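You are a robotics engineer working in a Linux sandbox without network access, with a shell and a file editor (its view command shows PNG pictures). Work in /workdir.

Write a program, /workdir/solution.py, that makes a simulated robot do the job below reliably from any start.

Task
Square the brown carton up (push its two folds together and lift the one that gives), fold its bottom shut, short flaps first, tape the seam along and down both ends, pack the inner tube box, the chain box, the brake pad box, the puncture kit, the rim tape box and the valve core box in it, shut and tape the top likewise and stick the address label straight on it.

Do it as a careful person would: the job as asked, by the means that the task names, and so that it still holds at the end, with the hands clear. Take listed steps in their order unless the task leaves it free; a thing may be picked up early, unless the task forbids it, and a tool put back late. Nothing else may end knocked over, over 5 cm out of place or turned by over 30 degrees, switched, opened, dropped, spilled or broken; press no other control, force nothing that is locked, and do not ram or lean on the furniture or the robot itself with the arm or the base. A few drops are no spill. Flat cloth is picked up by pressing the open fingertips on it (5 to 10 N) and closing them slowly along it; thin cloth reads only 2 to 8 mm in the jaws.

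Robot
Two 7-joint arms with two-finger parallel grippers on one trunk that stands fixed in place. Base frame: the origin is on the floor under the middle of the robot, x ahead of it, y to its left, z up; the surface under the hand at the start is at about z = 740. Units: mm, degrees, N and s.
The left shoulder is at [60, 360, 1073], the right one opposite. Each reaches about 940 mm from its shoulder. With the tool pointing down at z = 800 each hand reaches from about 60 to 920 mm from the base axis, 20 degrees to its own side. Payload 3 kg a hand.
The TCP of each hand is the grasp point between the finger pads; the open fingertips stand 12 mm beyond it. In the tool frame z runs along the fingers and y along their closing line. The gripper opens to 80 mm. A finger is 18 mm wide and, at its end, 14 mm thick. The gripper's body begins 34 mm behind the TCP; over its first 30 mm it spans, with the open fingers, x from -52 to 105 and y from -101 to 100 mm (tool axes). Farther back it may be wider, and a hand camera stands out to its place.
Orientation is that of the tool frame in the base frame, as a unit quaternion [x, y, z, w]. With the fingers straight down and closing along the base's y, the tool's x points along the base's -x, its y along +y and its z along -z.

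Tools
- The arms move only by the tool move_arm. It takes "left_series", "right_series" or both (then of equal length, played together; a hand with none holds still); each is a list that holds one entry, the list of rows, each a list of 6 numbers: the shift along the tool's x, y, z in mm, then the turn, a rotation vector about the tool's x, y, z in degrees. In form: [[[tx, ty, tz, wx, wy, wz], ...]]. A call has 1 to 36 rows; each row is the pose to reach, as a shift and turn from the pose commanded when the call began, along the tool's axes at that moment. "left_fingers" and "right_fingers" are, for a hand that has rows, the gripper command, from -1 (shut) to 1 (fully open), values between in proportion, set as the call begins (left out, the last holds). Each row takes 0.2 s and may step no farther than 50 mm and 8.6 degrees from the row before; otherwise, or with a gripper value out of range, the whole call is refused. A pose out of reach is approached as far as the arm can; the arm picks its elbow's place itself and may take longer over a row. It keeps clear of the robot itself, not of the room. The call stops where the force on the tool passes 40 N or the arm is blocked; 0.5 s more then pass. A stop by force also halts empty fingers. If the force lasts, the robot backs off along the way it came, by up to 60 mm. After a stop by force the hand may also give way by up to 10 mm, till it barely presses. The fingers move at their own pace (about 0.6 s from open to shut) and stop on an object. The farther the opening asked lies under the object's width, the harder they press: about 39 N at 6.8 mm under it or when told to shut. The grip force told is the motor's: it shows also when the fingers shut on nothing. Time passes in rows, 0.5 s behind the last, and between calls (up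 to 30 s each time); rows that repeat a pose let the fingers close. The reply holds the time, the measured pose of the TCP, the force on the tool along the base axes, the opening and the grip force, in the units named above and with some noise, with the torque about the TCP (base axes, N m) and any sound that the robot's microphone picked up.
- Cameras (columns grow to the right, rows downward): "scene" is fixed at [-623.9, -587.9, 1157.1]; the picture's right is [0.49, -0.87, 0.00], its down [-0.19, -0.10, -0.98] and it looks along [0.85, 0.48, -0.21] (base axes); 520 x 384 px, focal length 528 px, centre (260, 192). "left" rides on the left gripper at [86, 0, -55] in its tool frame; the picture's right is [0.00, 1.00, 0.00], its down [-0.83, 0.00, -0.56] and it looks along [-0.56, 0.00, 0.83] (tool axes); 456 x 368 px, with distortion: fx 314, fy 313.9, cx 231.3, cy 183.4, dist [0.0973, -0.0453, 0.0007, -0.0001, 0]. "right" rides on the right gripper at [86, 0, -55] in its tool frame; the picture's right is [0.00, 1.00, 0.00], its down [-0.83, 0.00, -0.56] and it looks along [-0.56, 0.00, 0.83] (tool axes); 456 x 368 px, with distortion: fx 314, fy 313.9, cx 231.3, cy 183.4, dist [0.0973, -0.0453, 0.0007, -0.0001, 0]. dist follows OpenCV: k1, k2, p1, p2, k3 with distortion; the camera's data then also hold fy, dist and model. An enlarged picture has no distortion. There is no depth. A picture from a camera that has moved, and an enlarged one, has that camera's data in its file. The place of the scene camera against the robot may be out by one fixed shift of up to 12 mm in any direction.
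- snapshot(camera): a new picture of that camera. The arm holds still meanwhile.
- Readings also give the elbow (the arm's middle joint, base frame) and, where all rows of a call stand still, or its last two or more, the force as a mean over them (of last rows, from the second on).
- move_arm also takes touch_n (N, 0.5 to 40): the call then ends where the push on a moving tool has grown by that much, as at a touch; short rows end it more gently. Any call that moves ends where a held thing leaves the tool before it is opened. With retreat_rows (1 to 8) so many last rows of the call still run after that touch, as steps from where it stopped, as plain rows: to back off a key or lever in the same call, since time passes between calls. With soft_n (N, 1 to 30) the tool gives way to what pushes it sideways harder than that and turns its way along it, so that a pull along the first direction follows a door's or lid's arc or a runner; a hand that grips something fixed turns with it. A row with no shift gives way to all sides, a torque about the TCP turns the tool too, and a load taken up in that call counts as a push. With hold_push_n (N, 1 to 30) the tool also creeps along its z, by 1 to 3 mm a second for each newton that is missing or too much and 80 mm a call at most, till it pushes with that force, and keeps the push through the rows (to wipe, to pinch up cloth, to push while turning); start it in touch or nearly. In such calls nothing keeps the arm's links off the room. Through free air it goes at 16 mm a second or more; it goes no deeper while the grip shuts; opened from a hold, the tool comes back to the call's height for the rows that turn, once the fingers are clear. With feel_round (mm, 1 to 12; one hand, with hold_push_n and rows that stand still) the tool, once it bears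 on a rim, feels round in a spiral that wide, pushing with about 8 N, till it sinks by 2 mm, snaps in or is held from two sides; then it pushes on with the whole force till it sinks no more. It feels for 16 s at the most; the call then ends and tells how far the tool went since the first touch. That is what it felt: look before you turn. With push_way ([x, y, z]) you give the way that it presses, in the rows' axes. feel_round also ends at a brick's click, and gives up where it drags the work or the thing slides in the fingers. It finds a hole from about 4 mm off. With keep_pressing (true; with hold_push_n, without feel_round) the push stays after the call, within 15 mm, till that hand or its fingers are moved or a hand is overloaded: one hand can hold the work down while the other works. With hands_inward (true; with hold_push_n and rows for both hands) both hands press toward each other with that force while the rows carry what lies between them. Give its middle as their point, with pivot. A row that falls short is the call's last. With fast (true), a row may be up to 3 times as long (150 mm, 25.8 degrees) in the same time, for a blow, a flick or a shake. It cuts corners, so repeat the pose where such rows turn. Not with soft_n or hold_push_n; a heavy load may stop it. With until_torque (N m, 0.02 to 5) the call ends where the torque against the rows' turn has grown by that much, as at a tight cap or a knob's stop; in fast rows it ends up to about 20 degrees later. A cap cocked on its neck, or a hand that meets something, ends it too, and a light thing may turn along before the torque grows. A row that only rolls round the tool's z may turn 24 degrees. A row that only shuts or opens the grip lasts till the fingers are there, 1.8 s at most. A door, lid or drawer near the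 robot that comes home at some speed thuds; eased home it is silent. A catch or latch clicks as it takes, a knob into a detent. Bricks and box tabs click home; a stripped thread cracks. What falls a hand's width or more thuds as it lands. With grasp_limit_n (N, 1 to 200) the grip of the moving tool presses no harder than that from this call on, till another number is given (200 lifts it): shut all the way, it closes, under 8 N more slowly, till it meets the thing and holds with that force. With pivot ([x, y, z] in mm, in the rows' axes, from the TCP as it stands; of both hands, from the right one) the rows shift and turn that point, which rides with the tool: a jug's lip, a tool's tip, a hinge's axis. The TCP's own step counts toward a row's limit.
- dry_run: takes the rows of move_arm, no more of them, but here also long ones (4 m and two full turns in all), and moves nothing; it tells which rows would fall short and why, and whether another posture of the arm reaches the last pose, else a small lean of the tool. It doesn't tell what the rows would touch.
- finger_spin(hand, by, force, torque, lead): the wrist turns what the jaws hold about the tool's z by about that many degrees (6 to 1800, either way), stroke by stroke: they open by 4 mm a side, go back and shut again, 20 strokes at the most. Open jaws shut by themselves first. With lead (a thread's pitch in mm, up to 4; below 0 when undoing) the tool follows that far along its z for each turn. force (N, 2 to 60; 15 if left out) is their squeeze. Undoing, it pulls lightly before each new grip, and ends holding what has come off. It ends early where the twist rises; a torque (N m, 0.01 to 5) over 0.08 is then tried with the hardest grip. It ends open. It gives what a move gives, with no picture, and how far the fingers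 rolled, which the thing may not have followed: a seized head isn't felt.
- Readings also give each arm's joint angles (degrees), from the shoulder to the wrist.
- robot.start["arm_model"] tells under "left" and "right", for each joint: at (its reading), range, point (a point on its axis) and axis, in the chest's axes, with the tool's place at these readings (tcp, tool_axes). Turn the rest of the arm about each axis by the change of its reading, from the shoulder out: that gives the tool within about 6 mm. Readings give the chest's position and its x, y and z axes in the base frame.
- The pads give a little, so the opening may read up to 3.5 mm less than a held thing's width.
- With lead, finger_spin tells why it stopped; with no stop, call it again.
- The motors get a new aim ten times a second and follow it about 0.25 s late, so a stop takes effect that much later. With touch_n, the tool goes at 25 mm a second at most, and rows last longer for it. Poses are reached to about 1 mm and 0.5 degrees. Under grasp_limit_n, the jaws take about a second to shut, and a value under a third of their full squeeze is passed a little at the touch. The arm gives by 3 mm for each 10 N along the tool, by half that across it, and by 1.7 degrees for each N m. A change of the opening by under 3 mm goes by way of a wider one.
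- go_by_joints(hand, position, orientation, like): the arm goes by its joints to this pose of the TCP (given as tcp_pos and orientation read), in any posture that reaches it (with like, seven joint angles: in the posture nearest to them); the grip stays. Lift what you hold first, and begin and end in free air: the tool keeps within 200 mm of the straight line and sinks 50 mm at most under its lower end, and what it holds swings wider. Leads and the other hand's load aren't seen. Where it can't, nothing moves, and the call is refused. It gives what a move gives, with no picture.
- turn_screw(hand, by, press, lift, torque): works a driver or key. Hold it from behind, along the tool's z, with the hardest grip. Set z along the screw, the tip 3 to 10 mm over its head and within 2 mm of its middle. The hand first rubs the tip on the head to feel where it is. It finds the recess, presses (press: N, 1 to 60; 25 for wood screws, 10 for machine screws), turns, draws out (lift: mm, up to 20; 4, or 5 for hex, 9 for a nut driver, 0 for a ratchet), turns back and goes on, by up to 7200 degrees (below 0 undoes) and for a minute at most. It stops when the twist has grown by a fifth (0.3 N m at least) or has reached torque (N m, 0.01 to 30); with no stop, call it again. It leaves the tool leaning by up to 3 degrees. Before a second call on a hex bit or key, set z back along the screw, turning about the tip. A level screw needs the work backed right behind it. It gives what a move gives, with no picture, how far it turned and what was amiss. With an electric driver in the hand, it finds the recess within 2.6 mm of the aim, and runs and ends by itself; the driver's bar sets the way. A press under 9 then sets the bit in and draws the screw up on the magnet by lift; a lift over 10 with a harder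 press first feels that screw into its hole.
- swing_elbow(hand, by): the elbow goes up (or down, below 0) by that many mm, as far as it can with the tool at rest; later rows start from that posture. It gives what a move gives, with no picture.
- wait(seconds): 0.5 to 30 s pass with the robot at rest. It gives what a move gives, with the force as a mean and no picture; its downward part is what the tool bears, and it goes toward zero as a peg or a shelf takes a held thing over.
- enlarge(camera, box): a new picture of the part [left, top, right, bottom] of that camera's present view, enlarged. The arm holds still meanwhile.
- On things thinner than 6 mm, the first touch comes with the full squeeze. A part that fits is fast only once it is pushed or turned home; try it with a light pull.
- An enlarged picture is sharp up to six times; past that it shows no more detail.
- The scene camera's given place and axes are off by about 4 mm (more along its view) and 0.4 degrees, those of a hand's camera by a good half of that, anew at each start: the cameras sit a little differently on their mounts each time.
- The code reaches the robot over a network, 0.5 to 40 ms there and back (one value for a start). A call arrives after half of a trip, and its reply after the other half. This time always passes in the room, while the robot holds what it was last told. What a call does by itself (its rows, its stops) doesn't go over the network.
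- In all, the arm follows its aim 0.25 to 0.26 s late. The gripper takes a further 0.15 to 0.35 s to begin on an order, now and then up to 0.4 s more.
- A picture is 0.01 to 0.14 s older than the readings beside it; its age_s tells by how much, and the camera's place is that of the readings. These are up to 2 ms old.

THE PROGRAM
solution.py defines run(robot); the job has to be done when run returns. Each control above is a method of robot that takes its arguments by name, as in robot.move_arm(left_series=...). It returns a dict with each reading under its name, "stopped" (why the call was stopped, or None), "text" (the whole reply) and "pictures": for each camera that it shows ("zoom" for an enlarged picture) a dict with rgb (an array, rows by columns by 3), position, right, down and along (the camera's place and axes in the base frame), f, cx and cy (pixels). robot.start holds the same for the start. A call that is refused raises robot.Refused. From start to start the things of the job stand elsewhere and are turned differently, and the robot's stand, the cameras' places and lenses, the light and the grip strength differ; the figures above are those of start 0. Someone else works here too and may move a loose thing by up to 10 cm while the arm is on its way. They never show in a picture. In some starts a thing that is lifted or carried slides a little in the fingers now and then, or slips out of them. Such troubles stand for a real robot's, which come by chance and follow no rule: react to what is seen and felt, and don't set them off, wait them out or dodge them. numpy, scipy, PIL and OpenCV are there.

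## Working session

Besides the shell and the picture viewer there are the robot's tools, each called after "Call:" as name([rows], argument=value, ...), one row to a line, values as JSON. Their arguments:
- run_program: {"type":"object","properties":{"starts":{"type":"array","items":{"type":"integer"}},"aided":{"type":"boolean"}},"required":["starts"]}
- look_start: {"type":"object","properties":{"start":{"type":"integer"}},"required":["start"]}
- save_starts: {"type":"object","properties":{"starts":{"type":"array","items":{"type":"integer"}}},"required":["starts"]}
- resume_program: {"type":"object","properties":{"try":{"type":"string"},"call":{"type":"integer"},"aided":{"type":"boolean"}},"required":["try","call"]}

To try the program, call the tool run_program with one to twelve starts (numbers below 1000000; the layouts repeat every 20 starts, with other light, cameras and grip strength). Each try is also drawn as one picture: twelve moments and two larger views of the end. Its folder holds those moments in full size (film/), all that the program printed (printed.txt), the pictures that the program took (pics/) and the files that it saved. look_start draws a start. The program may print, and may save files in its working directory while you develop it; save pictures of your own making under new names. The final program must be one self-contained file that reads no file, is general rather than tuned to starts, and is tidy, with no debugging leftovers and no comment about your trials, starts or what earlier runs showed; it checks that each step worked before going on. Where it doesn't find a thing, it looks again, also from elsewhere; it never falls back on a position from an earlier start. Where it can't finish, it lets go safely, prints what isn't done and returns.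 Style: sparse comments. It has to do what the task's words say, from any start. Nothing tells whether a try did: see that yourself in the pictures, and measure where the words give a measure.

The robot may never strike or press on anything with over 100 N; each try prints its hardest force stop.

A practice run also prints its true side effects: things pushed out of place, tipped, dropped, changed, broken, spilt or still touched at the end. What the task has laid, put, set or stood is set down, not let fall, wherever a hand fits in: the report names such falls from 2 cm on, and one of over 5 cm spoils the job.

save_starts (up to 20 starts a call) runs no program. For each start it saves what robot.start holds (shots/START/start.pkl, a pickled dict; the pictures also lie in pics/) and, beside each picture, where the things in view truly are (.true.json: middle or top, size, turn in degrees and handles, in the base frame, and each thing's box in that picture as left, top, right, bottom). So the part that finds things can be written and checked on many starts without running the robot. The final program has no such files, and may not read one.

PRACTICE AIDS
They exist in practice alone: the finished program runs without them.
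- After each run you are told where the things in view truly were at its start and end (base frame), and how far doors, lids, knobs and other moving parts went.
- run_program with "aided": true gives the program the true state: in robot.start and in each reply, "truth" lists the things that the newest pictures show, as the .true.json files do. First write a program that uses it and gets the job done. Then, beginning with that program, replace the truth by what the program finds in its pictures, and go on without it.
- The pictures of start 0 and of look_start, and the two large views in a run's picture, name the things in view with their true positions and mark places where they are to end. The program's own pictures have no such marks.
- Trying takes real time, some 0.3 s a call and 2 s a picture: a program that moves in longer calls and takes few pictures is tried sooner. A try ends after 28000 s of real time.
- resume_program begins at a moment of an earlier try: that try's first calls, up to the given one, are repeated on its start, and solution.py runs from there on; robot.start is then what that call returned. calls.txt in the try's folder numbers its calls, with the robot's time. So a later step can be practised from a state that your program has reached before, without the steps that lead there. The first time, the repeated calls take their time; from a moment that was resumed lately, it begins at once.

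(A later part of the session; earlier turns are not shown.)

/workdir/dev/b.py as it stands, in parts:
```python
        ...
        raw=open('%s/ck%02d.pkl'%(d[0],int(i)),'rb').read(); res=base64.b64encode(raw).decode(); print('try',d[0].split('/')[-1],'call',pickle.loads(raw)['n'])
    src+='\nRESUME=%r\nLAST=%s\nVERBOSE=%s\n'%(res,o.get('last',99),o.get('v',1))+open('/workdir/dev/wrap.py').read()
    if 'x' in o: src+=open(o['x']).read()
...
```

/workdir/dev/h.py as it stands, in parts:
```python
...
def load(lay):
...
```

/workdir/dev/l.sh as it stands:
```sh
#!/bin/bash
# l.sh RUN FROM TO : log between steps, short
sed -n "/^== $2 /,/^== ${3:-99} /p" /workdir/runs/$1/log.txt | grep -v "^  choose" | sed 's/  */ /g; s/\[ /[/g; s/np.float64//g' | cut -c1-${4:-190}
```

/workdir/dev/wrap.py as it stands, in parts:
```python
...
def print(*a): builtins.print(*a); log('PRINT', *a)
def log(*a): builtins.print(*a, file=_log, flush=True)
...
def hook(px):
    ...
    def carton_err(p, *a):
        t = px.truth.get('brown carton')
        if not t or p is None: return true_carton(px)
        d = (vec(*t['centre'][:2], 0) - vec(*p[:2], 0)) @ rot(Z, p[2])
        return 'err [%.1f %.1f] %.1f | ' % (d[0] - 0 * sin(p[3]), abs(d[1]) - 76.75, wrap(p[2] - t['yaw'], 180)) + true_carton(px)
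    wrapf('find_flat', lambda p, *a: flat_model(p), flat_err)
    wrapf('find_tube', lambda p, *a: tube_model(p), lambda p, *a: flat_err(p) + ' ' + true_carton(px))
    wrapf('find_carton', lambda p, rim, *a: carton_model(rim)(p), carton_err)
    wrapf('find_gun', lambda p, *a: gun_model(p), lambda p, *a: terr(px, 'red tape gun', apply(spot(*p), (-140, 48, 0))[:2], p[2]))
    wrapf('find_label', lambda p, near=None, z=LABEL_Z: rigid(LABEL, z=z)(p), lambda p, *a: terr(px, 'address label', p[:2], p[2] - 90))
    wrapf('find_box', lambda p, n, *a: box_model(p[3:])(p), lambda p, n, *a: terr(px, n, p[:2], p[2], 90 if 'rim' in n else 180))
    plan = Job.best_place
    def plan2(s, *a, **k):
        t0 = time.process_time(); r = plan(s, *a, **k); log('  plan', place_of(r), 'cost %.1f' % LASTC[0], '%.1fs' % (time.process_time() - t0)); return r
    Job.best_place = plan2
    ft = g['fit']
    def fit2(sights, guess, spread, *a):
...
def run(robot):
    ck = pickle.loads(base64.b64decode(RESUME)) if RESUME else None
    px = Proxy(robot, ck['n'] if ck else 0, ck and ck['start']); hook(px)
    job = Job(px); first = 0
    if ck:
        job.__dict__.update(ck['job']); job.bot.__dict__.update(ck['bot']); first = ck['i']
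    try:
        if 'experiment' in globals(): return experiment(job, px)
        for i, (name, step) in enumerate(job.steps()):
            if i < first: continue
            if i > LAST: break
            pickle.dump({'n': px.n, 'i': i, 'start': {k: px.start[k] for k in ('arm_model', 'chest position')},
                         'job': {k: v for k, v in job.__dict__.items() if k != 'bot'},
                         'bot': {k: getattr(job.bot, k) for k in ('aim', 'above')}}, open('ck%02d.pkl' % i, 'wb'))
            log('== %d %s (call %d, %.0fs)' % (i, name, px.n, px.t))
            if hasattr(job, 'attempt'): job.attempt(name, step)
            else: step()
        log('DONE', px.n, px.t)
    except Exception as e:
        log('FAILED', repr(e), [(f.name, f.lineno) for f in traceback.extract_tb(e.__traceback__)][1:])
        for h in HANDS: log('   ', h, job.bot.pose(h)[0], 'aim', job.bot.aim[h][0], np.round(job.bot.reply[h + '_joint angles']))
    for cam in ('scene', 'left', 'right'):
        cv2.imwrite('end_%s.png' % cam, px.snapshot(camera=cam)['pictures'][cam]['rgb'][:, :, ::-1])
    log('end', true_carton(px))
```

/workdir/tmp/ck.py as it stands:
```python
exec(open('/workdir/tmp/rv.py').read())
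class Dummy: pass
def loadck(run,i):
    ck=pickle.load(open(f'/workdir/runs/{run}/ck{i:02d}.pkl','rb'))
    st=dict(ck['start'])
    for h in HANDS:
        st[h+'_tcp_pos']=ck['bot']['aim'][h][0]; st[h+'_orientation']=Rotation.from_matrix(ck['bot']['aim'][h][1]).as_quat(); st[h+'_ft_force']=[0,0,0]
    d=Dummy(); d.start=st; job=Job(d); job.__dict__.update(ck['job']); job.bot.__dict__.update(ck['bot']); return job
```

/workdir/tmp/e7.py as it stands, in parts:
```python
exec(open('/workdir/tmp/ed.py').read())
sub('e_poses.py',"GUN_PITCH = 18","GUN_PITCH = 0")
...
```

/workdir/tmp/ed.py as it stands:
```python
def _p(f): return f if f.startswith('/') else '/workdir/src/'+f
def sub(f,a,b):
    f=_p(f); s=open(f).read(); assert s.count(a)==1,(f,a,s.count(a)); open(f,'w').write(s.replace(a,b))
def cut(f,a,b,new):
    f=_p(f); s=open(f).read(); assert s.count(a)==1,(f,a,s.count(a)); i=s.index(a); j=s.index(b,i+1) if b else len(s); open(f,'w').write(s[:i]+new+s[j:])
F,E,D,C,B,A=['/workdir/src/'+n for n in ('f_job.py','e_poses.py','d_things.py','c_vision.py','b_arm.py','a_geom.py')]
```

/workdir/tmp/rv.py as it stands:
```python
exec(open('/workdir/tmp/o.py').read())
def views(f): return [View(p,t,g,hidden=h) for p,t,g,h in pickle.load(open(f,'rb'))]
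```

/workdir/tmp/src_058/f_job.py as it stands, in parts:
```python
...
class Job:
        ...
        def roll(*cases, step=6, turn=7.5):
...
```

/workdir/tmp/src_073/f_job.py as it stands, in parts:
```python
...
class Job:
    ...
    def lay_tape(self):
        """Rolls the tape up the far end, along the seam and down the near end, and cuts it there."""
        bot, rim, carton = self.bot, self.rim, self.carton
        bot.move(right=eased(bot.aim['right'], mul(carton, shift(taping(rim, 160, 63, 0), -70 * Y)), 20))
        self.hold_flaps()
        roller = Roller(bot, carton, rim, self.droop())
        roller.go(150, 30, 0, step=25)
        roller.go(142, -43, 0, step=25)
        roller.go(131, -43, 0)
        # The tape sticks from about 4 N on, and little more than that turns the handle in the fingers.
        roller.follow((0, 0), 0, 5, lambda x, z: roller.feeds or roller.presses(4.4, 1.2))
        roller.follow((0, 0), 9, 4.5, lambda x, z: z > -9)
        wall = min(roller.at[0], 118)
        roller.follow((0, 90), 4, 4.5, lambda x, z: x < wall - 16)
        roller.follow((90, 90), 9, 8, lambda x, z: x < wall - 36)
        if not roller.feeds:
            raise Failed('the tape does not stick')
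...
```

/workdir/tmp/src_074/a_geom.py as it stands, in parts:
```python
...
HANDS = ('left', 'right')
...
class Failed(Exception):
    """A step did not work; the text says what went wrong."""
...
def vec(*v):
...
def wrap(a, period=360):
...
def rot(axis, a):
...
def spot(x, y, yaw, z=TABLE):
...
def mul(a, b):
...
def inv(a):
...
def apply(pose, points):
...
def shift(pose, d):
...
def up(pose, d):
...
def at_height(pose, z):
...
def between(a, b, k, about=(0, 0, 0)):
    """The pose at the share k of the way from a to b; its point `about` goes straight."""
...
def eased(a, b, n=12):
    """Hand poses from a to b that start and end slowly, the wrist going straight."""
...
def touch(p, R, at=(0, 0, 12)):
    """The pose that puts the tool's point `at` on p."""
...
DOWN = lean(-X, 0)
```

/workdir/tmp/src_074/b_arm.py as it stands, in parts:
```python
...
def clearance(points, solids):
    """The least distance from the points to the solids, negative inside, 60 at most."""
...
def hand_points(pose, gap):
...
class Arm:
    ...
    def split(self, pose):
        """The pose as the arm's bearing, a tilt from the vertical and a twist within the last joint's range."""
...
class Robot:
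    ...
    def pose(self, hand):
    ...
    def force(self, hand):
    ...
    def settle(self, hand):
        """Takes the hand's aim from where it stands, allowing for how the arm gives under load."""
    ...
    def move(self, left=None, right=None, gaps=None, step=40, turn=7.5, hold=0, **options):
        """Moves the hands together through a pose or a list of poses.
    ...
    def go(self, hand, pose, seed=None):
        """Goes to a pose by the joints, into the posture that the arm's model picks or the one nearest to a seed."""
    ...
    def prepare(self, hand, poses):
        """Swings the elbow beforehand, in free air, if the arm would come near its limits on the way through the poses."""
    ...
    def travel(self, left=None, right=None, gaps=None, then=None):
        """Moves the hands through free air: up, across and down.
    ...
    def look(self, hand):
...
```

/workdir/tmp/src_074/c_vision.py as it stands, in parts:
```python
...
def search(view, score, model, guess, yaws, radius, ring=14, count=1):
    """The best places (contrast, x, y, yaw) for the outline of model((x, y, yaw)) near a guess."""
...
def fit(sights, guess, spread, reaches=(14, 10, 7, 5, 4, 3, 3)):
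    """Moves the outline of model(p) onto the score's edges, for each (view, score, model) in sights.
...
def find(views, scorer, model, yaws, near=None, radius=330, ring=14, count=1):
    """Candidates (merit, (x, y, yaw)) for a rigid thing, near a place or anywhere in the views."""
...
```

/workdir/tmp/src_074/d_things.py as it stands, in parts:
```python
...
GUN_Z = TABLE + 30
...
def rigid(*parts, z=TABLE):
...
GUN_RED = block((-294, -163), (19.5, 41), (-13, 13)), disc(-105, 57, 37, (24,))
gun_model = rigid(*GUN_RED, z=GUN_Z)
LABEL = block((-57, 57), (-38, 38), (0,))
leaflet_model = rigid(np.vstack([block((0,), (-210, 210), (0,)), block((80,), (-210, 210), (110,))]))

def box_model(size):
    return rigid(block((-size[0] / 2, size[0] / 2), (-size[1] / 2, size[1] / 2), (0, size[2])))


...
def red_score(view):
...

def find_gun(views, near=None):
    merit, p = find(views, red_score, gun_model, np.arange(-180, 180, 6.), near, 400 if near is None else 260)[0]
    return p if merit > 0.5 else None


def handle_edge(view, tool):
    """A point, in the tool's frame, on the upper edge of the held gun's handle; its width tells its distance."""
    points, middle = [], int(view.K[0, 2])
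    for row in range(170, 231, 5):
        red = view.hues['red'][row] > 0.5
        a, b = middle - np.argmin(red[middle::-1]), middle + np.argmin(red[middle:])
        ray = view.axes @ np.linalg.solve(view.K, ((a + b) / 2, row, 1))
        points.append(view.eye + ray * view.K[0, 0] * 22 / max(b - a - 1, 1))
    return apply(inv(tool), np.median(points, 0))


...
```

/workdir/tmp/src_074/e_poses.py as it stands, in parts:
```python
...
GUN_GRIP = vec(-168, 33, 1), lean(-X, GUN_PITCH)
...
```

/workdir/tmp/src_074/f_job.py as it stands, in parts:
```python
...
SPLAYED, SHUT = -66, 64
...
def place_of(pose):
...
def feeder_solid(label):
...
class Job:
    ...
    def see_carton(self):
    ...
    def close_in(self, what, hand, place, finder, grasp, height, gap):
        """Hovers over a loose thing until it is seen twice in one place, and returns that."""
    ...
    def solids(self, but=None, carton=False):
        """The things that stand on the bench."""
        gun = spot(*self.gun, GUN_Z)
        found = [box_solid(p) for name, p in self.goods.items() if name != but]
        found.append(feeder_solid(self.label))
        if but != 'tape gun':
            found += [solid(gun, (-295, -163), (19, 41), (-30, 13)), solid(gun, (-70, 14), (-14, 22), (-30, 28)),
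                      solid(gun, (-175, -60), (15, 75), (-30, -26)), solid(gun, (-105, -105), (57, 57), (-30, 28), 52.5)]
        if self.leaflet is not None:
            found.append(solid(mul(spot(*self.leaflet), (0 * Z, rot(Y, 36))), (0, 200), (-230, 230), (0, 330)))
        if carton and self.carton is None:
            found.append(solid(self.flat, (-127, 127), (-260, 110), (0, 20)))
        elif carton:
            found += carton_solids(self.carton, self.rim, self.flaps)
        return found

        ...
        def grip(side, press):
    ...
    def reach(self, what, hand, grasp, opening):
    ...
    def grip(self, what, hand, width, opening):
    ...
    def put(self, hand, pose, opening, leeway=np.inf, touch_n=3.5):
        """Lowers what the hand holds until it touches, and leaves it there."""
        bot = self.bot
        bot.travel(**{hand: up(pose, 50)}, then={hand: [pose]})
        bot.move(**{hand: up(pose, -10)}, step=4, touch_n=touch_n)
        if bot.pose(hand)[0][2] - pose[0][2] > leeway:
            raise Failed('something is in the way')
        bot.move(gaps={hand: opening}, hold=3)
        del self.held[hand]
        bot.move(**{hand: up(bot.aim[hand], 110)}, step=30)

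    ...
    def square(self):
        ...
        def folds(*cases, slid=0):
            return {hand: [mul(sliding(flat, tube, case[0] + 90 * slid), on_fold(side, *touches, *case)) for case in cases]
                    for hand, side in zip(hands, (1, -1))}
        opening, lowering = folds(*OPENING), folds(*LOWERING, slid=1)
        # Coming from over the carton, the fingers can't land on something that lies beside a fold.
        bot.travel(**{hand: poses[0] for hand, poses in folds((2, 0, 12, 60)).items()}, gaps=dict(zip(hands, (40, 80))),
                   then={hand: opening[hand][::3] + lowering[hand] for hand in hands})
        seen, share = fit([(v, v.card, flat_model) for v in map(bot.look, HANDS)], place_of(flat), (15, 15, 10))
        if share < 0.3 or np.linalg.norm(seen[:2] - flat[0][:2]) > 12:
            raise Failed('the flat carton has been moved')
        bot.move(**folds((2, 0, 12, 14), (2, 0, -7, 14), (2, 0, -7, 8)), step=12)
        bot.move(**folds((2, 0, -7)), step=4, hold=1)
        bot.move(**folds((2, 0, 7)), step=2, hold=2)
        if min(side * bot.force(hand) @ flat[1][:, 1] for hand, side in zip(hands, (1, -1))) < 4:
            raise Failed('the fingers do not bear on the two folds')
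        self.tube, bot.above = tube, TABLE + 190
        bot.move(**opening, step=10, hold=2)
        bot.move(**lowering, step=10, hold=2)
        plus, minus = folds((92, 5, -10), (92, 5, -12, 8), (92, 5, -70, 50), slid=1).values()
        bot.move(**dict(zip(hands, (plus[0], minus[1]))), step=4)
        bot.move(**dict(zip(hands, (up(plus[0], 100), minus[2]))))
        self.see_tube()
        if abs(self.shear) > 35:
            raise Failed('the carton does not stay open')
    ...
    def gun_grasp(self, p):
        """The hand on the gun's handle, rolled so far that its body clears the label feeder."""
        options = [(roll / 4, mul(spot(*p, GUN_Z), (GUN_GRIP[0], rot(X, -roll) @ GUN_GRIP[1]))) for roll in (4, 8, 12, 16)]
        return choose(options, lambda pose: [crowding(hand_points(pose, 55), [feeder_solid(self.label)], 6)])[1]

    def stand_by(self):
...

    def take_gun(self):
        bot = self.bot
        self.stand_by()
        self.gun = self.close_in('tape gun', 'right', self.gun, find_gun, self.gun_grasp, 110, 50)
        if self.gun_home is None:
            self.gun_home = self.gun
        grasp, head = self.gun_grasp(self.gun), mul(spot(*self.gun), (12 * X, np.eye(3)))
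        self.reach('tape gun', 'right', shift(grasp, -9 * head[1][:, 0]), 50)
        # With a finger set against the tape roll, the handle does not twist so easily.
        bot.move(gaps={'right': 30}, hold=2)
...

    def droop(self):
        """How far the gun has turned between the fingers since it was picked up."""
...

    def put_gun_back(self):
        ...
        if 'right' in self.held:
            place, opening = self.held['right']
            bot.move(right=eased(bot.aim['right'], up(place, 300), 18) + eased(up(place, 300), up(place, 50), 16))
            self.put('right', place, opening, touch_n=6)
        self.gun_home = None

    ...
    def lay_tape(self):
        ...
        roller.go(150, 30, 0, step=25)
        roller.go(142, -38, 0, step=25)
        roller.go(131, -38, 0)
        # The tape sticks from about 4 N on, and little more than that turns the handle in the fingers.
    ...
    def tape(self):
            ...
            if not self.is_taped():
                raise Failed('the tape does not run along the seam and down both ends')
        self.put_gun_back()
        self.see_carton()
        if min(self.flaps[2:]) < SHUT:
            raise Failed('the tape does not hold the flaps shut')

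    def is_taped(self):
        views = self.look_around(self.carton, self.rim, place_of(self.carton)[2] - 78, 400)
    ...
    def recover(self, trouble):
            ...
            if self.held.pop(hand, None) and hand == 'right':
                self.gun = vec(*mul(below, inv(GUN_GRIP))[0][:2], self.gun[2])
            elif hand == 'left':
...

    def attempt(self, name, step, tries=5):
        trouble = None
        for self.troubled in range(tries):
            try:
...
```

View /workdir/tmp/m.png

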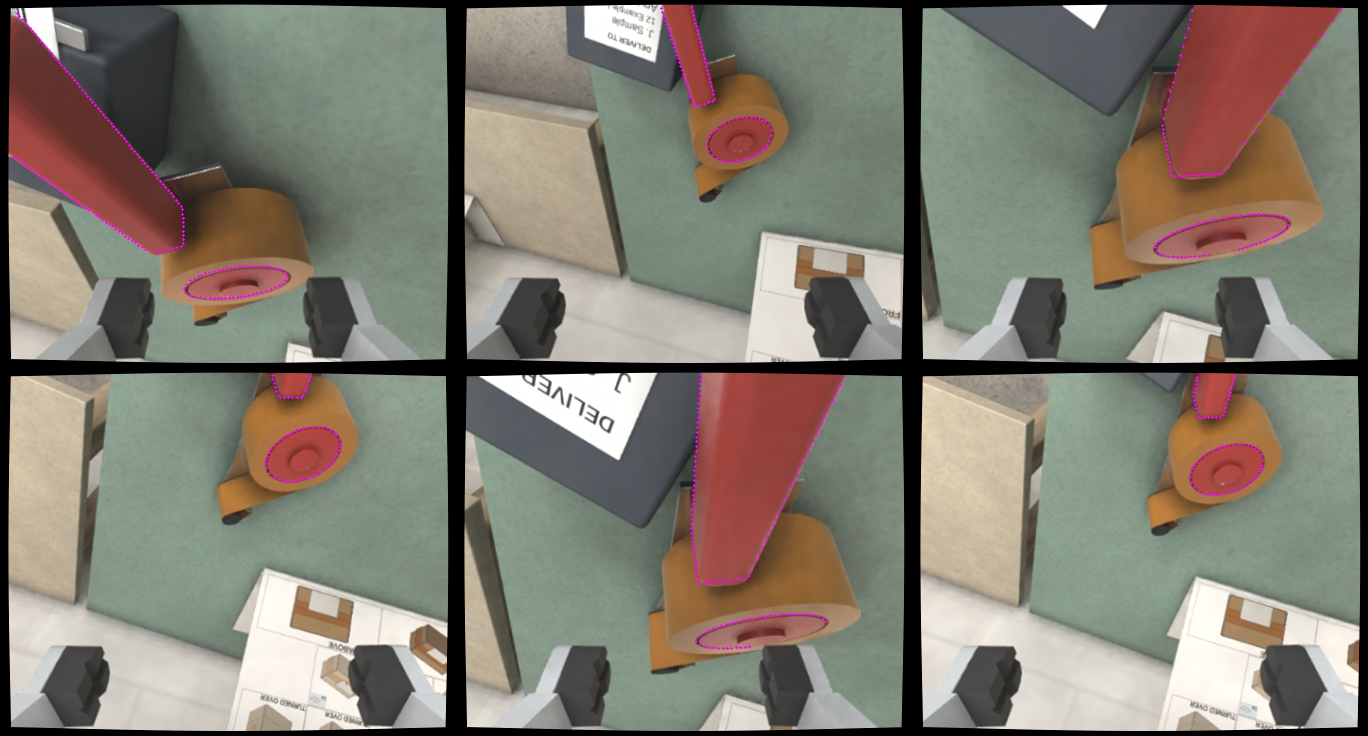

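```bash
cd /workdir; cat > tmp/e1.py <<'EOF'
exec(open('/workdir/tmp/ed.py').read())
sub(D,"gun_model = rigid(*GUN_RED, z=GUN_Z)\n","")
sub(D,"def box_model(size):",'''def gun_pose(p):
    """For p = (x, y, yaw, pitch, roll); the last two are zero unless the handle leans on something."""
    return vec(*p[:2], GUN_Z), rot(Z, p[2]) @ rot(Y, p[3]) @ rot(X, p[4])


def gun_model(p):
    return [apply(gun_pose(p), part) for part in GUN_RED]


def box_model(size):''')
cut(D,"def find_gun(views, near=None):","def handle_edge",'''def find_gun(views, near=None):
    """The gun's p for gun_pose, or None; it is taken to lie flat unless leaning matches clearly better."""
    def match(tilt):
        merit, p = find(views, red_score, lambda q: gun_model((*q, tilt, -tilt)), np.arange(-180, 180, 6.), near, 400 if near is None else 260)[0]
        return merit, vec(*p, tilt, -tilt)
    merit, p = match(0)
    if merit < 0.8 and near is not None:
        sights = [(v, red_score(v), gun_model) for v in views]
        q, share = max((fit(sights, match(tilt)[1], (20, 20, 10, 10, 10), (24, 16, 10, 7, 5, 4, 3, 3)) for tilt in (8, 16, 24)), key=lambda pair: pair[1])
        if share > max(merit + 0.1, 0.6) and np.hypot(*q[3:]) > 5:
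            return q
    return p if merit > 0.5 else None


''')
sub(F,"gun = spot(*self.gun, GUN_Z)\n","gun = gun_pose(self.gun)\n")
sub(F,"self.gun = vec(*mul(below, inv(GUN_GRIP))[0][:2], self.gun[2])","self.gun = vec(*mul(below, inv(GUN_GRIP))[0][:2], self.gun[2], 0, 0)")
sub(F,"mul(spot(*p, GUN_Z), (GUN_GRIP[0]","mul(gun_pose(p), (GUN_GRIP[0]")
sub(F,'''        if share < 0.3 or np.linalg.norm(seen[:2] - flat[0][:2]) > 12:
''','''        if self.troubled < 2 and (share < 0.3 or (np.abs((seen - place_of(flat))[:2] @ flat[1][:2, :2]) > (25, 12)).any()):
''')
sub(F,'''        bot.move(**folds((2, 0, 7)), step=2, hold=2)
        if min(side * bot.force(hand) @ flat[1][:, 1] for hand, side in zip(hands, (1, -1))) < 4:
            raise Failed('the fingers do not bear on the two folds')
''','''        bot.move(**folds((2, 0, 7)), step=2, hold=2)
        if min(side * bot.force(hand) @ flat[1][:, 1] for hand, side in zip(hands, (1, -1))) < 4:
            raise Failed('the fingers do not bear on the two folds')
''')
sub(F,"roller.go(142, -38, 0, step=25)\n        roller.go(131, -38, 0)","roller.go(142, -43, 0, step=25)\n        roller.go(131, -43, 0)")
EOF
python3 tmp/e1.py; sed -i 's/apply(spot(\*p), (-140, 48, 0))/apply(gun_pose(p), (-140, 48, 0))/' dev/wrap.py
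cat > tmp/g5.py <<'EOF'
exec(open('/workdir/tmp/ck.py').read())
import glob,time
for f in sorted(glob.glob('runs/074_start65/v*_gun.pkl')):
    t=time.time(); p=find_gun(views(f),vec(660,-300,0,0,0)); print(f[-12:],p,'%.1f'%(time.time()-t))
import re
for f in sorted(glob.glob('runs/07[34]*/v*_gun.pkl')):
    if 'start65' in f: continue
    vs=views(f); n=int(f[-11:-8]); line=[l for l in open(f.rsplit('/',1)[0]+'/log.txt') if l.startswith('  %d find_gun'%n)][0]
    if 'None' in line: continue
    q=vec(*map(float,re.search(r'\[(.*?)\]',line).group(1).split()))
    m=find(vs, red_score, lambda q: gun_model((*q,0,0)), np.arange(-180,180,6.), q, 260)[0][0]
    if m<0.84: print(f,'%.2f'%m,q,find_gun(vs,q))
EOF
python3 tmp/g5.py; dev/l.sh 074_start59 1 2 200 | head -40; python3 -c "
import pickle;c=pickle.load(open('runs/074_start62/ck19.pkl','rb'));print(c['job']['label'],c['job']['gun'])"
```

```text
v086_gun.pkl [ 630.5 -297.2    1.3    0.     0. ] 0.4
v088_gun.pkl [ 630.4 -297.7    1.2    0.     0. ] 0.4
v116_gun.pkl [ 640.1 -302.5    1.4    0.     0. ] 0.4
v118_gun.pkl [ 639.4 -303.4    1.2    0.     0. ] 0.4
v135_gun.pkl [ 683.4 -323.2   12.2   19.4  -18.5] 1.6
v137_gun.pkl [ 682.8 -325.6   11.6   19.8  -18.1] 1.4
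v142_gun.pkl [ 686.1 -325.3   12.    19.1  -19.3] 1.6
v144_gun.pkl [ 686.6 -326.    11.6   18.4  -19.2] 1.4
v157_gun.pkl [ 686.5 -325.2   11.9   19.   -19.5] 1.5
v159_gun.pkl [ 686.4 -325.8   11.7   18.4  -19.2] 1.6
v181_gun.pkl [ 688.  -327.6   10.3   18.1  -18.6] 1.7
v183_gun.pkl [ 686.1 -329.7   10.    18.9  -18.8] 1.8
v196_gun.pkl [ 688.5 -327.5   10.4   18.1  -18.7] 1.6
v198_gun.pkl [ 687.8 -328.8   10.    17.6  -18.4] 1.6
v211_gun.pkl [ 688.1 -327.7   10.3   18.2  -18.8] 1.5
v213_gun.pkl [ 687.7 -328.7   10.1   17.5  -18.3] 1.3
v226_gun.pkl [ 688.4 -327.4   10.4   18.1  -18.7] 1.2
v228_gun.pkl [ 687.6 -328.6   10.2   17.7  -18.6] 1.3
v249_gun.pkl [ 688.  -320.5   11.6   17.6  -18.2] 1.2
v251_gun.pkl [ 687.4 -321.5   11.4   17.3  -18. ] 1.0
v264_gun.pkl [ 688.2 -320.4   11.7   17.5  -18.1] 1.3
v266_gun.pkl [ 686.2 -321.8   11.3   17.8  -17.9] 1.4
runs/074_start62/v075_gun.pkl 0.84 [ 588.2 -305.4   -0.3] [ 588.2 -305.4   -0.3    0.     0. ]
runs/074_start62/v322_gun.pkl 0.84 [ 588.9 -313.8    0.1] [ 589.  -313.7    0.1    0.     0. ]
== 1 square the carton (call 10, 10s)
 11 move 20s l [486 85 1036] F[0.2 0.5 0.3] g80 [19, -5, 13, 130, 4, 54, -60] r [487 -246 1036] F[0.1 0.2 -1. ] g80 [16, -16, -1, 142, 2, 53, -77] 
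 13 find_flat [465.3 -6.3 15.9] err [-2.7 -0.3] -0.1 0.4s
 14 move 27s l [454 29 883] F[0.5 -0.7 0. ] g80 r [516 -185 883] F[-0.3 -0.5 0.3] g80 
 15 move 28s l [455 29 785] F[-0.7 0. 0.6] g80 r [515 -184 786] F[-0.6 -0.1 0.8] g80 
 16 move 30s l [456 30 763] F[-2.6 1.5 8. ] g80 r [517 -184 766] F[-1.6 -0.9 8.4] g80 
 17 move 31s l [456 29 763] F[-1.1 0.9 4.2] g80 r [517 -184 766] F[-1.3 -0.6 8.2] g80 
 18 move 32s l [456 29 763] F[-1.7 0.8 4.9] g80 r [517 -184 766] F[-0.6 -1.3 8.3] g80 
 19 move 34s l [446 25 763] F[0.2 2.8 6.6] g80 r [527 -181 766] F[-3.1 -0.2 7.1] g80 
 20 move 35s l [444 26 790] F[1.3 0.2 -0.1] g80 r [528 -179 794] F[-0.2 0. -0.7] g80 
 21 move 37s l [487 88 1038] F[0.1 -0.3 -0.8] g80 r [487 -243 1033] F[0.1 0.6 -0.6] g80 
 23 find_flat [458.3 -9.3 21.5] err [-2.7 -0.3] 0.5 0.3s
 plan [481. -134.7 3.5] cost 1.6 1.1s
 24 move 44s l [456 104 880] F[0.1 1.2 -0.1] g40 [21, 7, 12, 143, -4, 31, -33] r [575 -192 891] F[2.1 1.2 0.1] g80 [15, 15, 1, 128, 14, 38, -16] 
 25 move 45s l [457 104 813] F[-0.8 0.3 0.4] g40 r [573 -191 831] F[-0.1 -0.3 0.2] g80 
 hover [-3. -2. -0.1] share 0.73
 28 move 47s l [449 122 761] F[0.2 1. 0.3] g40 r [579 -209 779] F[-0.7 -0.6 0.1] g80 
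 29 move 48s l [449 122 753] F[0.1 -0.2 0.3] g40 r [579 -209 771] F[-0.9 -0.8 -0.7] g80 
 30 move 50s l [453 110 753] F[-1.7 3.4 1.3] g40 r [575 -197 772] F[1.3 -1.8 2. ] g80 
PRINT square the carton: the fingers do not bear on the two folds
 31 move 52s r [576 -200 910] F[0.4 0. -0.6] g80 
 32 move 54s l [452 111 910] F[0.5 0.7 -1. ] g40 
 33 move 58s l [486 86 1036] F[0.2 0.6 -0.5] g80 [22, -5, 10, 131, 3, 53, -60] r [486 -244 1035] F[-0.3 0.6 0.5] g80 [15, -16, -1, 142, 2, 54, -77] 
 35 find_flat [460.5 -15.9 21.7] err [-2.5 -0.9] -0.3 0.3s
 plan [465. -94.9 -5.3] cost 1.5 1.1s
 36 move 64s l [458 99 882] F[0.6 0.7 0.5] g40 [23, 7, 10, 142, -2, 31, -33] r [575 -196 890] F[0.3 0.1 -0.1] g80 [16, 15, 0, 128, 15, 38, -17] 
 37 move 65s l [459 99 815] F[-0.5 -0.1 -0.7] g40 r [576 -196 827] F[0.7 -0.1 -1.6] g80 
 hover [-2.7 -1.4 0. ] share 0.72
 40 move 67s l [452 117 763] F[0.2 0.1 0.6] g40 r [582 -214 775] F[0.1 0. 0.9] g80 
 41 move 68s l [451 116 755] F[-0.3 0.7 -0.4] g40 r [582 -215 768] F[0.4 -0.5 -0.5] g80 
 42 move 70s l [454 108 754] F[-5.1 12.5 4. ] g40 r [580 -207 768] F[5. -11. -0.3] g80 
 43 move 78s l [496 25 876] F[-0.7 2.4 -0.9] g40 [10, 17, 26, 134, 12, 21, -62] r [515 -216 914] F[0.1 -1.6 0.6] g80 [0, 6, 6, 140, 59, 51, -44] 
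 44 move 81s l [511 -27 892] F[0.5 2.3 0. ] g40 [-18, 33, 56, 128, 45, 18, -108] r [496 -186 933] F[0.1 -0.4 2. ] g80 [1, 1, 8, 145, 76, 51, -46] 
 45 move 85s l [517 26 773] F[-0.5 0.9 -1.5] g40 [-21, 51, 51, 127, 44, 10, -124] r [498 -165 917] F[0.8 0.5 1.4] g80 [9, 1, 13, 145, 31, 30, 1] 
 46 move 87s l [517 39 765] F[-0.1 0. 0.1] g40 r [496 -192 924] F[-0.1 -0.4 0.2] g80 
 47 move 89s l [516 39 864] F[-1.2 0.1 -0.5] g40 r [490 -251 965] F[-0.3 0.4 0.3] g80 
 48 move 93s l [465 70 1114] F[0.1 0.4 0.2] g80 [-18, -17, 49, 124, 16, 67, -66] r [465 -260 1114] F[0.1 0.6 0.6] g80 [14, -25, 0, 138, 2, 67, -77] 
 49 go_b 96s l [465 70 1114] F[2.1 0.4 0.5] g80 [34, -11, 1, 125, 2, 65, -56] 
 51 find_tube [466.8 -101.9 -4.8 -10.2] err [3.8 -86.9] -26.8 C[463.0, -15.0, 742.0] y-68.0 t0 bbf=0 btf=0 bw=99.9 lbf=0 ltf=0.4 lw=80.1 rbf=-0 rtf=0 rw=80.1 0.3s
== 2 stand it bottom up (call 51, 96s)
[ 4.21982425e+02 -4.09143410e+02  1.39036910e-01] [ 5.88223829e+02 -3.05383692e+02 -2.88995457e-01]
```

```bash
cd /workdir; cat > tmp/e2.py <<'EOF'
exec(open('/workdir/tmp/ed.py').read())
sub(F,'''        """Lowers what the hand holds until it touches, and leaves it there."""
        bot = self.bot
        bot.travel(**{hand: up(pose, 50)}, then={hand: [pose]})
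''','''        """Lowers what the hand holds until it touches, and leaves it there."""
        bot = self.bot
        bot.travel(**{hand: up(pose, 50)}, then={hand: [pose]} if hand == 'left' else None)
''')
cut(F,"    def take_gun(self):","    def droop(self):",'''    def see_gun(self):
        self.gun = self.close_in('tape gun', 'right', self.gun, find_gun, self.gun_grasp, 110, 50)

    def slide_gun(self, goal):
        """Slides the lying gun with the fingertips pressed on its roll."""
        bot = self.bot
        begin, end = (mul(gun_pose(p), touch(vec(-105, 57, 24), DOWN)) for p in (self.gun, goal))
        bot.travel(right=up(begin, 20), gaps=60, then={'right': [begin, end]})
        bot.move(right=up(begin, -10), step=4, touch_n=3)
        level = bot.pose('right')[0][2] - 2.5
        bot.move(right=[at_height(begin, level), at_height(end, level)], step=6, turn=3, hold=1)
        bot.move(right=up(end, 40), step=15)
        self.gun = goal.copy()

    def take_gun(self):
        bot, home = self.bot, self.gun if self.gun_home is None else self.gun_home
        self.stand_by()
        self.see_gun()
        if not self.gun[3] and clearance(hand_points(self.gun_grasp(self.gun), 50), [feeder_solid(self.label)]) < -1:
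            self.slide_gun(home)
            self.see_gun()
        if self.gun_home is None:
            self.gun_home = vec(*self.gun[:3], 0, 0)
        grasp, ahead, pitch = self.gun_grasp(self.gun), gun_pose(self.gun)[1][:, 0], self.gun[3]
        self.reach('tape gun', 'right', shift(grasp, -9 * ahead), 50)
        # With a finger set against the tape roll, the handle does not twist so easily.
        bot.move(gaps={'right': 30}, hold=2)
        grasp = shift(grasp, 4 * ahead)
        bot.move(right=grasp, step=5)
        self.grip('tape gun', 'right', 22.5, 50)
        head = mul(spot(*self.gun[:3]), (16 * X, np.eye(3)))
        self.gun = self.gun_home
        self.held['right'] = self.gun_grasp(self.gun_home), 55
        self.handle = handle_edge(bot.look('right'), bot.pose('right'))

        def tipped(a):
            held, straight = mul(inv(mul(head, (0 * Z, rot(Y, pitch)))), grasp), shift(GUN_GRIP, vec(-12, 0, 30))
            return mul(up((head[0], head[1] @ rot(Y, a)), 2 + a / 10), between(held, straight, np.interp(a - pitch, (6, 22), (0, 1))))
        # Held level, the gun would droop between the fingers, so it is first tipped up on its head.
        way = [tipped(pitch + a) for a in (1, 3, *range(6, 43, 4)) if pitch + a < 43 or a < 23]
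        bot.move(right=way + eased(way[-1], (grasp[0] + 300 * Z, tipped(55)[1]), 10))

''')
sub(F,'''            place, opening = self.held['right']
            bot.move(right=eased(''','''            place, opening = self.held['right']
            if 'right' in bot.stuck:
                bot.prepare('right', [up(place, 300), place])
            bot.move(right=eased(''')
sub(F,'''                raise Failed('the tape does not run along the seam and down both ends')
        self.put_gun_back()
        self.see_carton()
        if min(self.flaps[2:]) < SHUT:
            raise Failed('the tape does not hold the flaps shut')
''','''                raise Failed('the tape does not run along the seam and down both ends')
        self.see_carton()
        if min(self.flaps[2:]) < SHUT:
            raise Failed('the tape does not hold the flaps shut')
        with contextlib.suppress(Failed):
            self.attempt('put the tape gun back', self.put_gun_back, 3)
''')
sub(F,'''    def attempt(self, name, step, tries=5):
        trouble = None
''','''    def attempt(self, name, step, tries=5):
        trouble = None
''')
EOF
python3 tmp/e2.py; cat dev/h.py | head -70
```

```text
"""Offline harness: runs the job from each layout's survey state against a tracking-IK mock and reports margins."""
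import warnings; warnings.simplefilter('ignore')
import sys,os,glob,pickle,json,time
os.environ['OPENBLAS_NUM_THREADS']='1'
import numpy as np
SRC=os.environ.get('SRC','/workdir/src')
exec(compile(''.join(open(f).read() for f in sorted(glob.glob(SRC+'/[a-y]_*.py'))),'all.py','exec'))
np.set_printoptions(precision=1,suppress=True,linewidth=220)
CK={0:'061_start0',1:'067_start21',2:'058_start2',3:'064_start3',4:'067_start24',5:'067_start25',6:'067_start26',7:'064_start7',8:'067_start28',9:'061_start9',10:'064_start10',11:'064_start11',12:'067_start32',13:'067_start33',14:'067_start34',15:'068_start35',16:'068_start36',17:'068_start37',18:'068_start38',19:'068_start39'}
def fk1(arm,q):
    R,t,P,A=np.eye(3),np.zeros(3),[],[]
    for point,axis,a in zip(arm.points,arm.axes,q-arm.at):
        P.append(R@point+t); A.append(R@axis); R=R@rot(axis,a); t=P[-1]-R@point
    return R@arm.tool[0]+t,R@arm.tool[1],np.array(P),np.array(A)
LAM=float(os.environ.get('LAM',1e-3)); SC=float(os.environ.get('SC',1000))
def rv(R):
    a=np.arccos(np.clip((np.trace(R)-1)/2,-1,1)); v=vec(R[2,1]-R[1,2],R[0,2]-R[2,0],R[1,0]-R[0,1])
    return v*(0.5 if a<1e-6 else a/(2*np.sin(a)))
def track1(arm,q,pose):
    for k in range(25):
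        p,R,P,A=fk1(arm,q); e=np.r_[(pose[0]-p)/SC,rv(pose[1]@R.T)]
        if np.linalg.norm(e[:3])*SC<0.4 and np.linalg.norm(e[3:])<0.003: return q,0,P
        J=np.vstack([np.cross(A,p-P).T/SC,A.T])
        for _ in range(2):
            d=np.degrees(J.T@np.linalg.solve(J@J.T+LAM*np.eye(6),e)); d*=min(1,5/np.abs(d).max())
            hit=(q+d<arm.low)|(q+d>arm.high)
            if not hit.any(): break
            J[:,hit]=0
        q=np.clip(q+d,arm.low,arm.high)
    return q,max(np.linalg.norm(e[:3])*SC,np.degrees(np.linalg.norm(e[3:]))*3),P
def segd(a,b,c,d):
    u=np.linspace(a,b,12); v=np.linspace(c,d,12); return np.linalg.norm(u[:,None]-v,axis=2).min()
def hand_solids(pose,gap):
    return [solid(pose,(-26,26),(-101,101),(-98,-34)),solid(pose,(-52,-30),(-22,22),(-78,-38)),solid(pose,(30,105),(-15,15),(-85,-55)),solid(pose,(0,0),(0,0),(-250,-105),50),solid(pose,(-9,9),(-gap/2-14,gap/2+14),(-34,12))]
GUNP=np.vstack([disc(0,0,13,(-28,0,28)),disc(-105,57,52,(-28,0,28)),wire(block((-294,-60),(19,41),(-13,13)),20)])
class Mock:
    class Refused(Exception): pass
    def __init__(s,ck):
        s.st=dict(ck['start']); s.arm={h:Arm(s.st,h) for h in HANDS}; s.cmd={h:camera_pose(vec(*xy,TABLE),-X,14,495) for h,xy in zip(HANDS,SURVEY[0])}; s.q={h:s.arm[h].solve([s.cmd[h]])[0][0] for h in HANDS}
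        s.g={h:80 for h in HANDS}; s.rows=[]; s.calls=0; s.job=None; s.step=''; s.notes=[]; s.gos=[]; s.P={h:fk1(s.arm[h],s.q[h])[2] for h in HANDS}; s.start=s.rep()
    def frames(s):
        fr=sys._getframe(); o=[]
        while fr: o.append(fr); fr=fr.f_back
        return o
    def rep(s):
        s.calls+=1; r=dict(s.st,stopped=None,text='heard: rip')
        for h in HANDS:
            r[h+'_tcp_pos']=list(s.cmd[h][0]); r[h+'_orientation']=list(Rotation.from_matrix(s.cmd[h][1]).as_quat()); r[h+'_finger_gap']=s.g[h]; r[h+'_joint angles']=list(s.q[h]); r[h+'_torque']=[0,0,0]; r[h+'_ft_force']=[0,0,0]; r[h+'_grasp_force']=30
        d=unit(s.cmd['left'][0]-s.cmd['right'][0])
        for fr in s.frames():
            n=fr.f_code.co_name
            if n in('clamp','square','bear') and not any(f.f_code.co_name in('settle','travel','go') for f in s.frames()): r['left_ft_force']=list(14*d); r['right_ft_force']=list(-12*d)
            if n=='drag': r['left_ft_force']=r['right_ft_force']=[0,0,6]; break
            if n=='go' and 'x' in fr.f_locals and 'tilt' in fr.f_locals:
                ro=fr.f_locals['self']; p=ro.at; t=ro.tilt; a=vec(sin(t),-cos(t)); b=vec(cos(t),sin(t)); C=0.33*np.outer(a,a)+1.5*np.outer(b,b); F=np.zeros(2)
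                for _ in range(100):
                    q=p+C@F; best=None
                    for hx,top in ((113.5,-0.5),(108,3.5)):
                        dd=q-vec(np.clip(q[0],-hx,hx),min(q[1],top)); L=np.linalg.norm(dd)
                        if best is None or L<best[0]: best=L,dd/max(L,1e-6)
                    L,nn=best; f=max(0,np.linalg.norm(F)+0.3*(12-L)); F=0.7*F+0.3*f*nn
                if np.linalg.norm(F)>0.5: F=F-1.0*vec(-nn[1],nn[0])
                F3=ro.carton[1]@vec(F[0],0,F[1]); hand=s.cmd['right']; gun=mul(hand,inv(ro.grip))
                r['right_torque']=list((np.cross(gun[0]-hand[0],F3)-np.cross(gun[1]@GUN_MIDDLE,GUN_WEIGHT))/1000); r['right_ft_force']=list(F3-GUN_WEIGHT)
                if t<43 and p[0]<-110: r['text']='heard: snap'
        return r
    def where(s):
        return '/'.join(f.f_code.co_name for f in s.frames()[::-1] if f.f_code.co_filename=='all.py' and f.f_code.co_name not in('move','<lambda>','attempt','seek','<listcomp>'))
    def note(s,moving,where):
        job=s.job; m={'step':s.step,'where':where,'call':s.calls,'q':{h:s.q[h].copy() for h in HANDS},'pose':dict(s.cmd),'moving':moving}
```

```bash
cd /workdir; sed -n 70,200p dev/h.py | cut -c1-260
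```

```text
        job=s.job; m={'step':s.step,'where':where,'call':s.calls,'q':{h:s.q[h].copy() for h in HANDS},'pose':dict(s.cmd),'moving':moving}
        pts={h:hand_points(s.cmd[h],s.g[h]) for h in HANDS}
        m['hh']=clearance(pts['left'],hand_solids(s.cmd['right'],s.g['right']))
        seg={h:[(s.P[h][3],s.P[h][5]),(s.P[h][5],apply(s.cmd[h],-110*Z))] for h in HANDS}
        m['aa']=min(segd(*a,*b) for a in seg['left'] for b in seg['right'])
        but=next((f.f_locals.get('what') or f.f_locals.get('name') for f in s.frames() if f.f_code.co_name in('pack',)),None)
        if any(k in where for k in('tape','gun')): but='tape gun'
        sol=job.solids(but,carton=False)
        if 'label' in where: sol=[x for x in sol if x[1][2]!=37.5]
        m['room']={h:clearance(pts[h],sol) for h in moving}
        if 'pack' in where and 'left' in moving and 'put' not in where: m['flap']=clearance(pts['left'],job.solids(but,carton=True)[-5:])
        if 'right' in job.held and 'right' in moving and 'put/' not in where+'/' and 'take_gun' not in where:
            gp=apply(mul(s.cmd['right'],inv(GUN_GRIP)),GUNP); m['gun']=clearance(gp,sol+hand_solids(s.cmd['left'],s.g['left'])+([] if where.endswith('/go') else carton_solids(job.carton,job.rim,[90]*4)))
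            m['gunz']=gp[:,2].min()-TABLE
        s.rows.append(m)
    def rows_of(s,h,ser): return [mul(s.cmd[h],(vec(*r[:3]),Rotation.from_rotvec(r[3:],degrees=True).as_matrix())) for r in ser[0]]
    def follow(s,h,q,a,b):
        n=int(max(np.linalg.norm(b[0]-a[0])/30,angle(a[1].T@b[1])/5))+1
        for k in range(n): q,err,P=track1(s.arm[h],q,between(a,b,(k+1)/n))
        return q,err,P
    def move_arm(s,left_series=None,right_series=None,left_fingers=None,right_fingers=None,**k):
        json.dumps([left_series,right_series,left_fingers,right_fingers,k]); where=s.where()
        ways={h:s.rows_of(h,ser) for h,ser in zip(HANDS,(left_series,right_series)) if ser}
        for ser in (left_series,right_series):
            if ser:
                r=np.array([[0]*6]+ser[0]); assert 2<=len(r)<=37 and np.linalg.norm(np.diff(r[:,:3],axis=0),axis=1).max()<=50
                Rs=Rotation.from_rotvec(r[:,3:],degrees=True); assert np.degrees((Rs[:-1].inv()*Rs[1:]).magnitude()).max()<=8.6
        for h,f in zip(HANDS,(left_fingers,right_fingers)):
            if f is not None:
                s.g[h]=40*(f+1)
                for fr in s.frames():
                    if fr.f_code.co_name=='grip' and s.g[h]<1: s.g[h]=fr.f_locals['width']
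        n=len(next(iter(ways.values())))
        if 'put' in where and 'touch_n' in k: n-=2
        for i in range(n):
            short=False
            for h,w in ways.items():
                s.q[h],err,s.P[h]=s.follow(h,s.q[h],s.cmd[h],w[i]); s.cmd[h]=w[i]
                if err>4: short=True; s.notes.append('SHORT %s %s %s q%s'%(where,h,w[i][0],np.round(s.q[h]).astype(int))); s.cmd[h]=fk1(s.arm[h],s.q[h])[:2]
            s.note(list(ways),where)
            if short: break
        if os.environ.get('V'): print('  ',s.calls,where,*['%s %s %s'%(h[0],np.round(s.cmd[h][0]).astype(int),np.round(s.q[h]).astype(int).tolist()) for h in ways])
        return s.rep()
    def dry_run(s,left_series=None,right_series=None,**k):
        text=''
        for h,ser in zip(HANDS,(left_series,right_series)):
            if not ser: continue
            assert len(ser[0])<=36
            q,a=s.q[h],s.cmd[h]
            for b in s.rows_of(h,ser):
                q,err,_=s.follow(h,q,a,b); a=b
                if err>4: text+=f'{h} hand would fall short\n'; s.notes.append('dry %s %s'%(s.where(),h)); break
        return {'text':text or 'every row is in reach','stopped':None}
    def go_by_joints(s,hand,position,orientation,like=None):
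        pose=vec(*position),Rotation.from_quat(orientation).as_matrix(); q=vec(*like)
        q,err,P=s.follow(hand,q,fk1(s.arm[hand],q)[:2],pose)
        if err>4: s.notes.append('REFUSED %s'%s.where()); raise s.Refused('no posture')
        s.gos.append('%s%s%s'%(s.step,hand[0],'p'*('prepare' in s.where()))); s.q[hand],s.cmd[hand],s.P[hand]=q,pose,P; s.note([hand],s.where())
        if os.environ.get('V'): print('  ',s.calls,'GO',s.where(),hand,np.round(q).astype(int).tolist())
        return s.rep()
    def wait(s,seconds): return s.rep()
def load(lay):
    ck=pickle.load(open('/workdir/runs/%s/ck01.pkl'%CK[lay],'rb')) if os.path.exists('/workdir/runs/%s/ck01.pkl'%CK[lay]) else None
    m=Mock(ck); job=m.job=Job(m); job.__dict__.update({k:v for k,v in ck['job'].items() if k in('flat','gun','label','leaflet','edge','goods')})
    for n,p in job.goods.items():
        if len(p)==3: job.goods[n]=vec(*p,*GOODS[n][0])
    job.bot.look=lambda h:Dummy()
    G=globals(); gun0=job.gun.copy()
    G.update(find_flat=lambda *a:place_of(job.flat),find_gun=lambda *a:gun0.copy(),find_label=lambda v,near=None,z=815:vec(*near),find_box=lambda v,n,free,near,*a:near.copy(),
      find_tube=lambda v,near:vec(*near,0),find_carton=lambda v,rim,near,flaps:vec(*near,0,*flaps),fit=lambda s,p,*a:(p,1),tape_contrast=lambda *a:0.5,handle_edge=lambda *a:vec(50,0,-9))
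    job.scan(); m.rows=[]
    return m,job
class Dummy: card=None
def play(lay,last=99):
    m,job=load(lay); m.flat0=job.flat; plans=[]; pd=job.plan_drag
    def pd2(): t0=time.time(); r=pd(); plans.append('drag%s:%.0f(%.0fs)'%(np.round(place_of(r[-1])-place_of(job.flat)).astype(int),cost[0],time.time()-t0)); return r
    job.plan_drag=pd2; plan=Job.best_place; ch=choose; cost=[0]
    def ch2(*a): r=ch(*a); cost[0]=r[0]; return r
    globals()['choose']=ch2
    def plan2(*a,**k):
        t0=time.time(); r=plan(job,*a,**k); plans.append('%s%s:%.0f'%(m.step,str(np.round(place_of(r)).astype(int).tolist()).replace(' ',''),cost[0])+'(%.0fs)'%(time.time()-t0)*(time.time()-t0>6)); return r
    job.best_place=plan2
    for i,(name,step) in enumerate(job.steps()):
        if not 1<=i<=last: continue
        m.step=i
        try: step()
        except Failed as e: m.notes.append('FAILED %d %s'%(i,e)); break
    globals()['choose']=ch
    return m,job,plans
def report(lay,last=99):
    t0=time.time(); m,job,plans=play(lay,last); out=['L%d flat%s edge %.0f %s rows %d %.0fs'%(lay,np.round(place_of(m.flat0)).astype(int),job.edge,' '.join(plans),len(m.rows),time.time()-t0)]
    W={}
    def worst(key,r,v):
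        k=(r['step'],key); w=r['where'].split('/'); w=w[0][:6]+'/'+w[-1][:6] if len(w)>1 else w[0][:9]
        if k not in W or v<W[k][0]: W[k]=v,w
    for r in m.rows:
        for h in r['moving']:
            q=r['q'][h]; a=m.arm[h]; c=h[0]
            if q[5]<3: worst(c+'q6',r,q[5])
            if q[3]<38: worst(c+'q4',r,q[3])
            sp=np.minimum(q-a.low,a.high-q)
            if sp.min()<7 and sp.argmin()!=5: worst(c+'lim%d'%(sp.argmin()+1),r,sp.min())
            if r['room'][h]<4: worst(c+'room',r,r['room'][h])
        if r['hh']<6: worst('hh',r,r['hh'])
        if r.get('gun',99)<10: worst('gun',r,r['gun'])
        if r['aa']<150: worst('aa',r,r['aa'])
        if r.get('flap',99)<8: worst('flap',r,r['flap'])
    out.append('    '+'; '.join('%s %s %.0f %s'%(k[0],k[1],v[0],v[1]) for k,v in W.items())+' GO '+' '.join(g[:-1] for g in m.gos if g[-1]=='p'))
    out+=['    '+n for n in m.notes]
    return '\n'.join(out)
if __name__=='__main__':
    o=dict(a.split('=') for a in sys.argv[1:] if '=' in a); lays=[int(a) for a in sys.argv[1:] if '=' not in a] or range(20)
    if len(lays)==1: print(report(lays[0],int(o.get('last',99)))); sys.exit()
    import multiprocessing as mp
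    with mp.Pool(2) as pool:
        for r in pool.imap(functools.partial(report,last=int(o.get('last',99))),lays): print(r,flush=True)
```

```bash
cd /workdir; sed -i 's/G=globals(); gun0=job.gun.copy()/G=globals(); job.gun=vec(*job.gun[:3],0,0); gun0=job.gun.copy()/' dev/h.py
python3 - <<'EOF'
s=open('/workdir/dev/wrap.py').read()
s=s.replace("first = ck['i']\n","first = ck['i']\n        if job.gun is not None and len(job.gun) == 3: job.gun = vec(*job.gun, 0, 0)\n")
open('/workdir/dev/wrap.py','w').write(s)
EOF
cat > tmp/g7.py <<'EOF'
exec(open('/workdir/tmp/ck.py').read())
import glob
seen={}
for d in sorted(glob.glob('runs/0[67]*_start*')):
    try: job=loadck(d[5:],1)
    except Exception: continue
    lay=int(d.split('start')[1])%20
    job.gun=vec(*job.gun[:3],0,0); g=job.gun_grasp(job.gun)
    seen.setdefault(lay,[]).append('%.0f/%.0f'%(clearance(hand_points(g,50),[feeder_solid(job.label)]), np.degrees(np.arcsin(g[1][2,1]))))
for k in sorted(seen): print(k,seen[k])
EOF
python3 tmp/g7.py; python3 dev/h.py 2 5 last=6
```

```text
0 ['7/-12', '7/-12', '7/-12']
1 ['6/-4', '8/-8']
2 ['11/-16', '10/-16']
3 ['11/-12', '12/-12', '7/-8']
4 ['26/-4', '27/-4', '28/-4']
5 ['10/-16', '10/-16', '10/-16']
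6 ['11/-16', '10/-16']
7 ['11/-16', '11/-16']
8 ['10/-16', '11/-16']
9 ['10/-16']
10 ['7/-8', '8/-8']
11 ['10/-16']
12 ['9/-4', '12/-4', '12/-4']
13 ['9/-12', '11/-12', '10/-12']
14 ['7/-12', '7/-12', '7/-12']
15 ['7/-12', '7/-12']
16 ['7/-12', '7/-12']
17 ['9/-8', '9/-8']
18 ['6/-12', '7/-12']
19 ['21/-4', '22/-4']
L2 flat[421  99   0] edge 246 drag[0 0 0]:1(0s) 1[421,24,0]:6 2[424,22,96]:0 4[468,110,30]:3 rows 778 17s
    1 lq6 1 square; 1 rq6 2 square; 6 hh 3 tape/lay_ta; 6 rq6 3 tape/put GO 
L5 flat[618  45 -95] edge 296 drag[-42  23  18]:14(8s) 1[526,-46,-14]:5 2[534,-44,96]:0 4[534,66,18]:3 rows 861 23s
    1 rlim7 0 square/travel; 1 rq6 -3 square; 6 hh 3 tape/lay_ta GO 1r
```

```bash
cd /workdir; cat > tmp/x65.py <<'EOF'

def experiment(job, px):
    px.n = 131
    for h in HANDS: job.bot.settle(h)
    job.carton = spot(491.4, 110.4, 24.6); job.gun_home = vec(630.4, -297.7, 1.2, 0, 0); job.gun = vec(680, -300, 1.2, 0, 0)
    try:
        job.attempt('tape', job.tape)
        log('== slide'); job.see_gun(); home = job.gun.copy()
        job.slide_gun(home + (-20, -52, 4, 0, 0)); job.see_gun(); job.gun_home = home
        log('== retake'); job.attempt('back', job.put_gun_back); job.see_gun()
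    except Exception as e:
        log('FAILED', repr(e), [(f.name, f.lineno) for f in traceback.extract_tb(e.__traceback__)][1:])
EOF
python3 dev/b.py from=074_start65:6 x=tmp/x65.py
```

```text
try 074_start65 call 82
```

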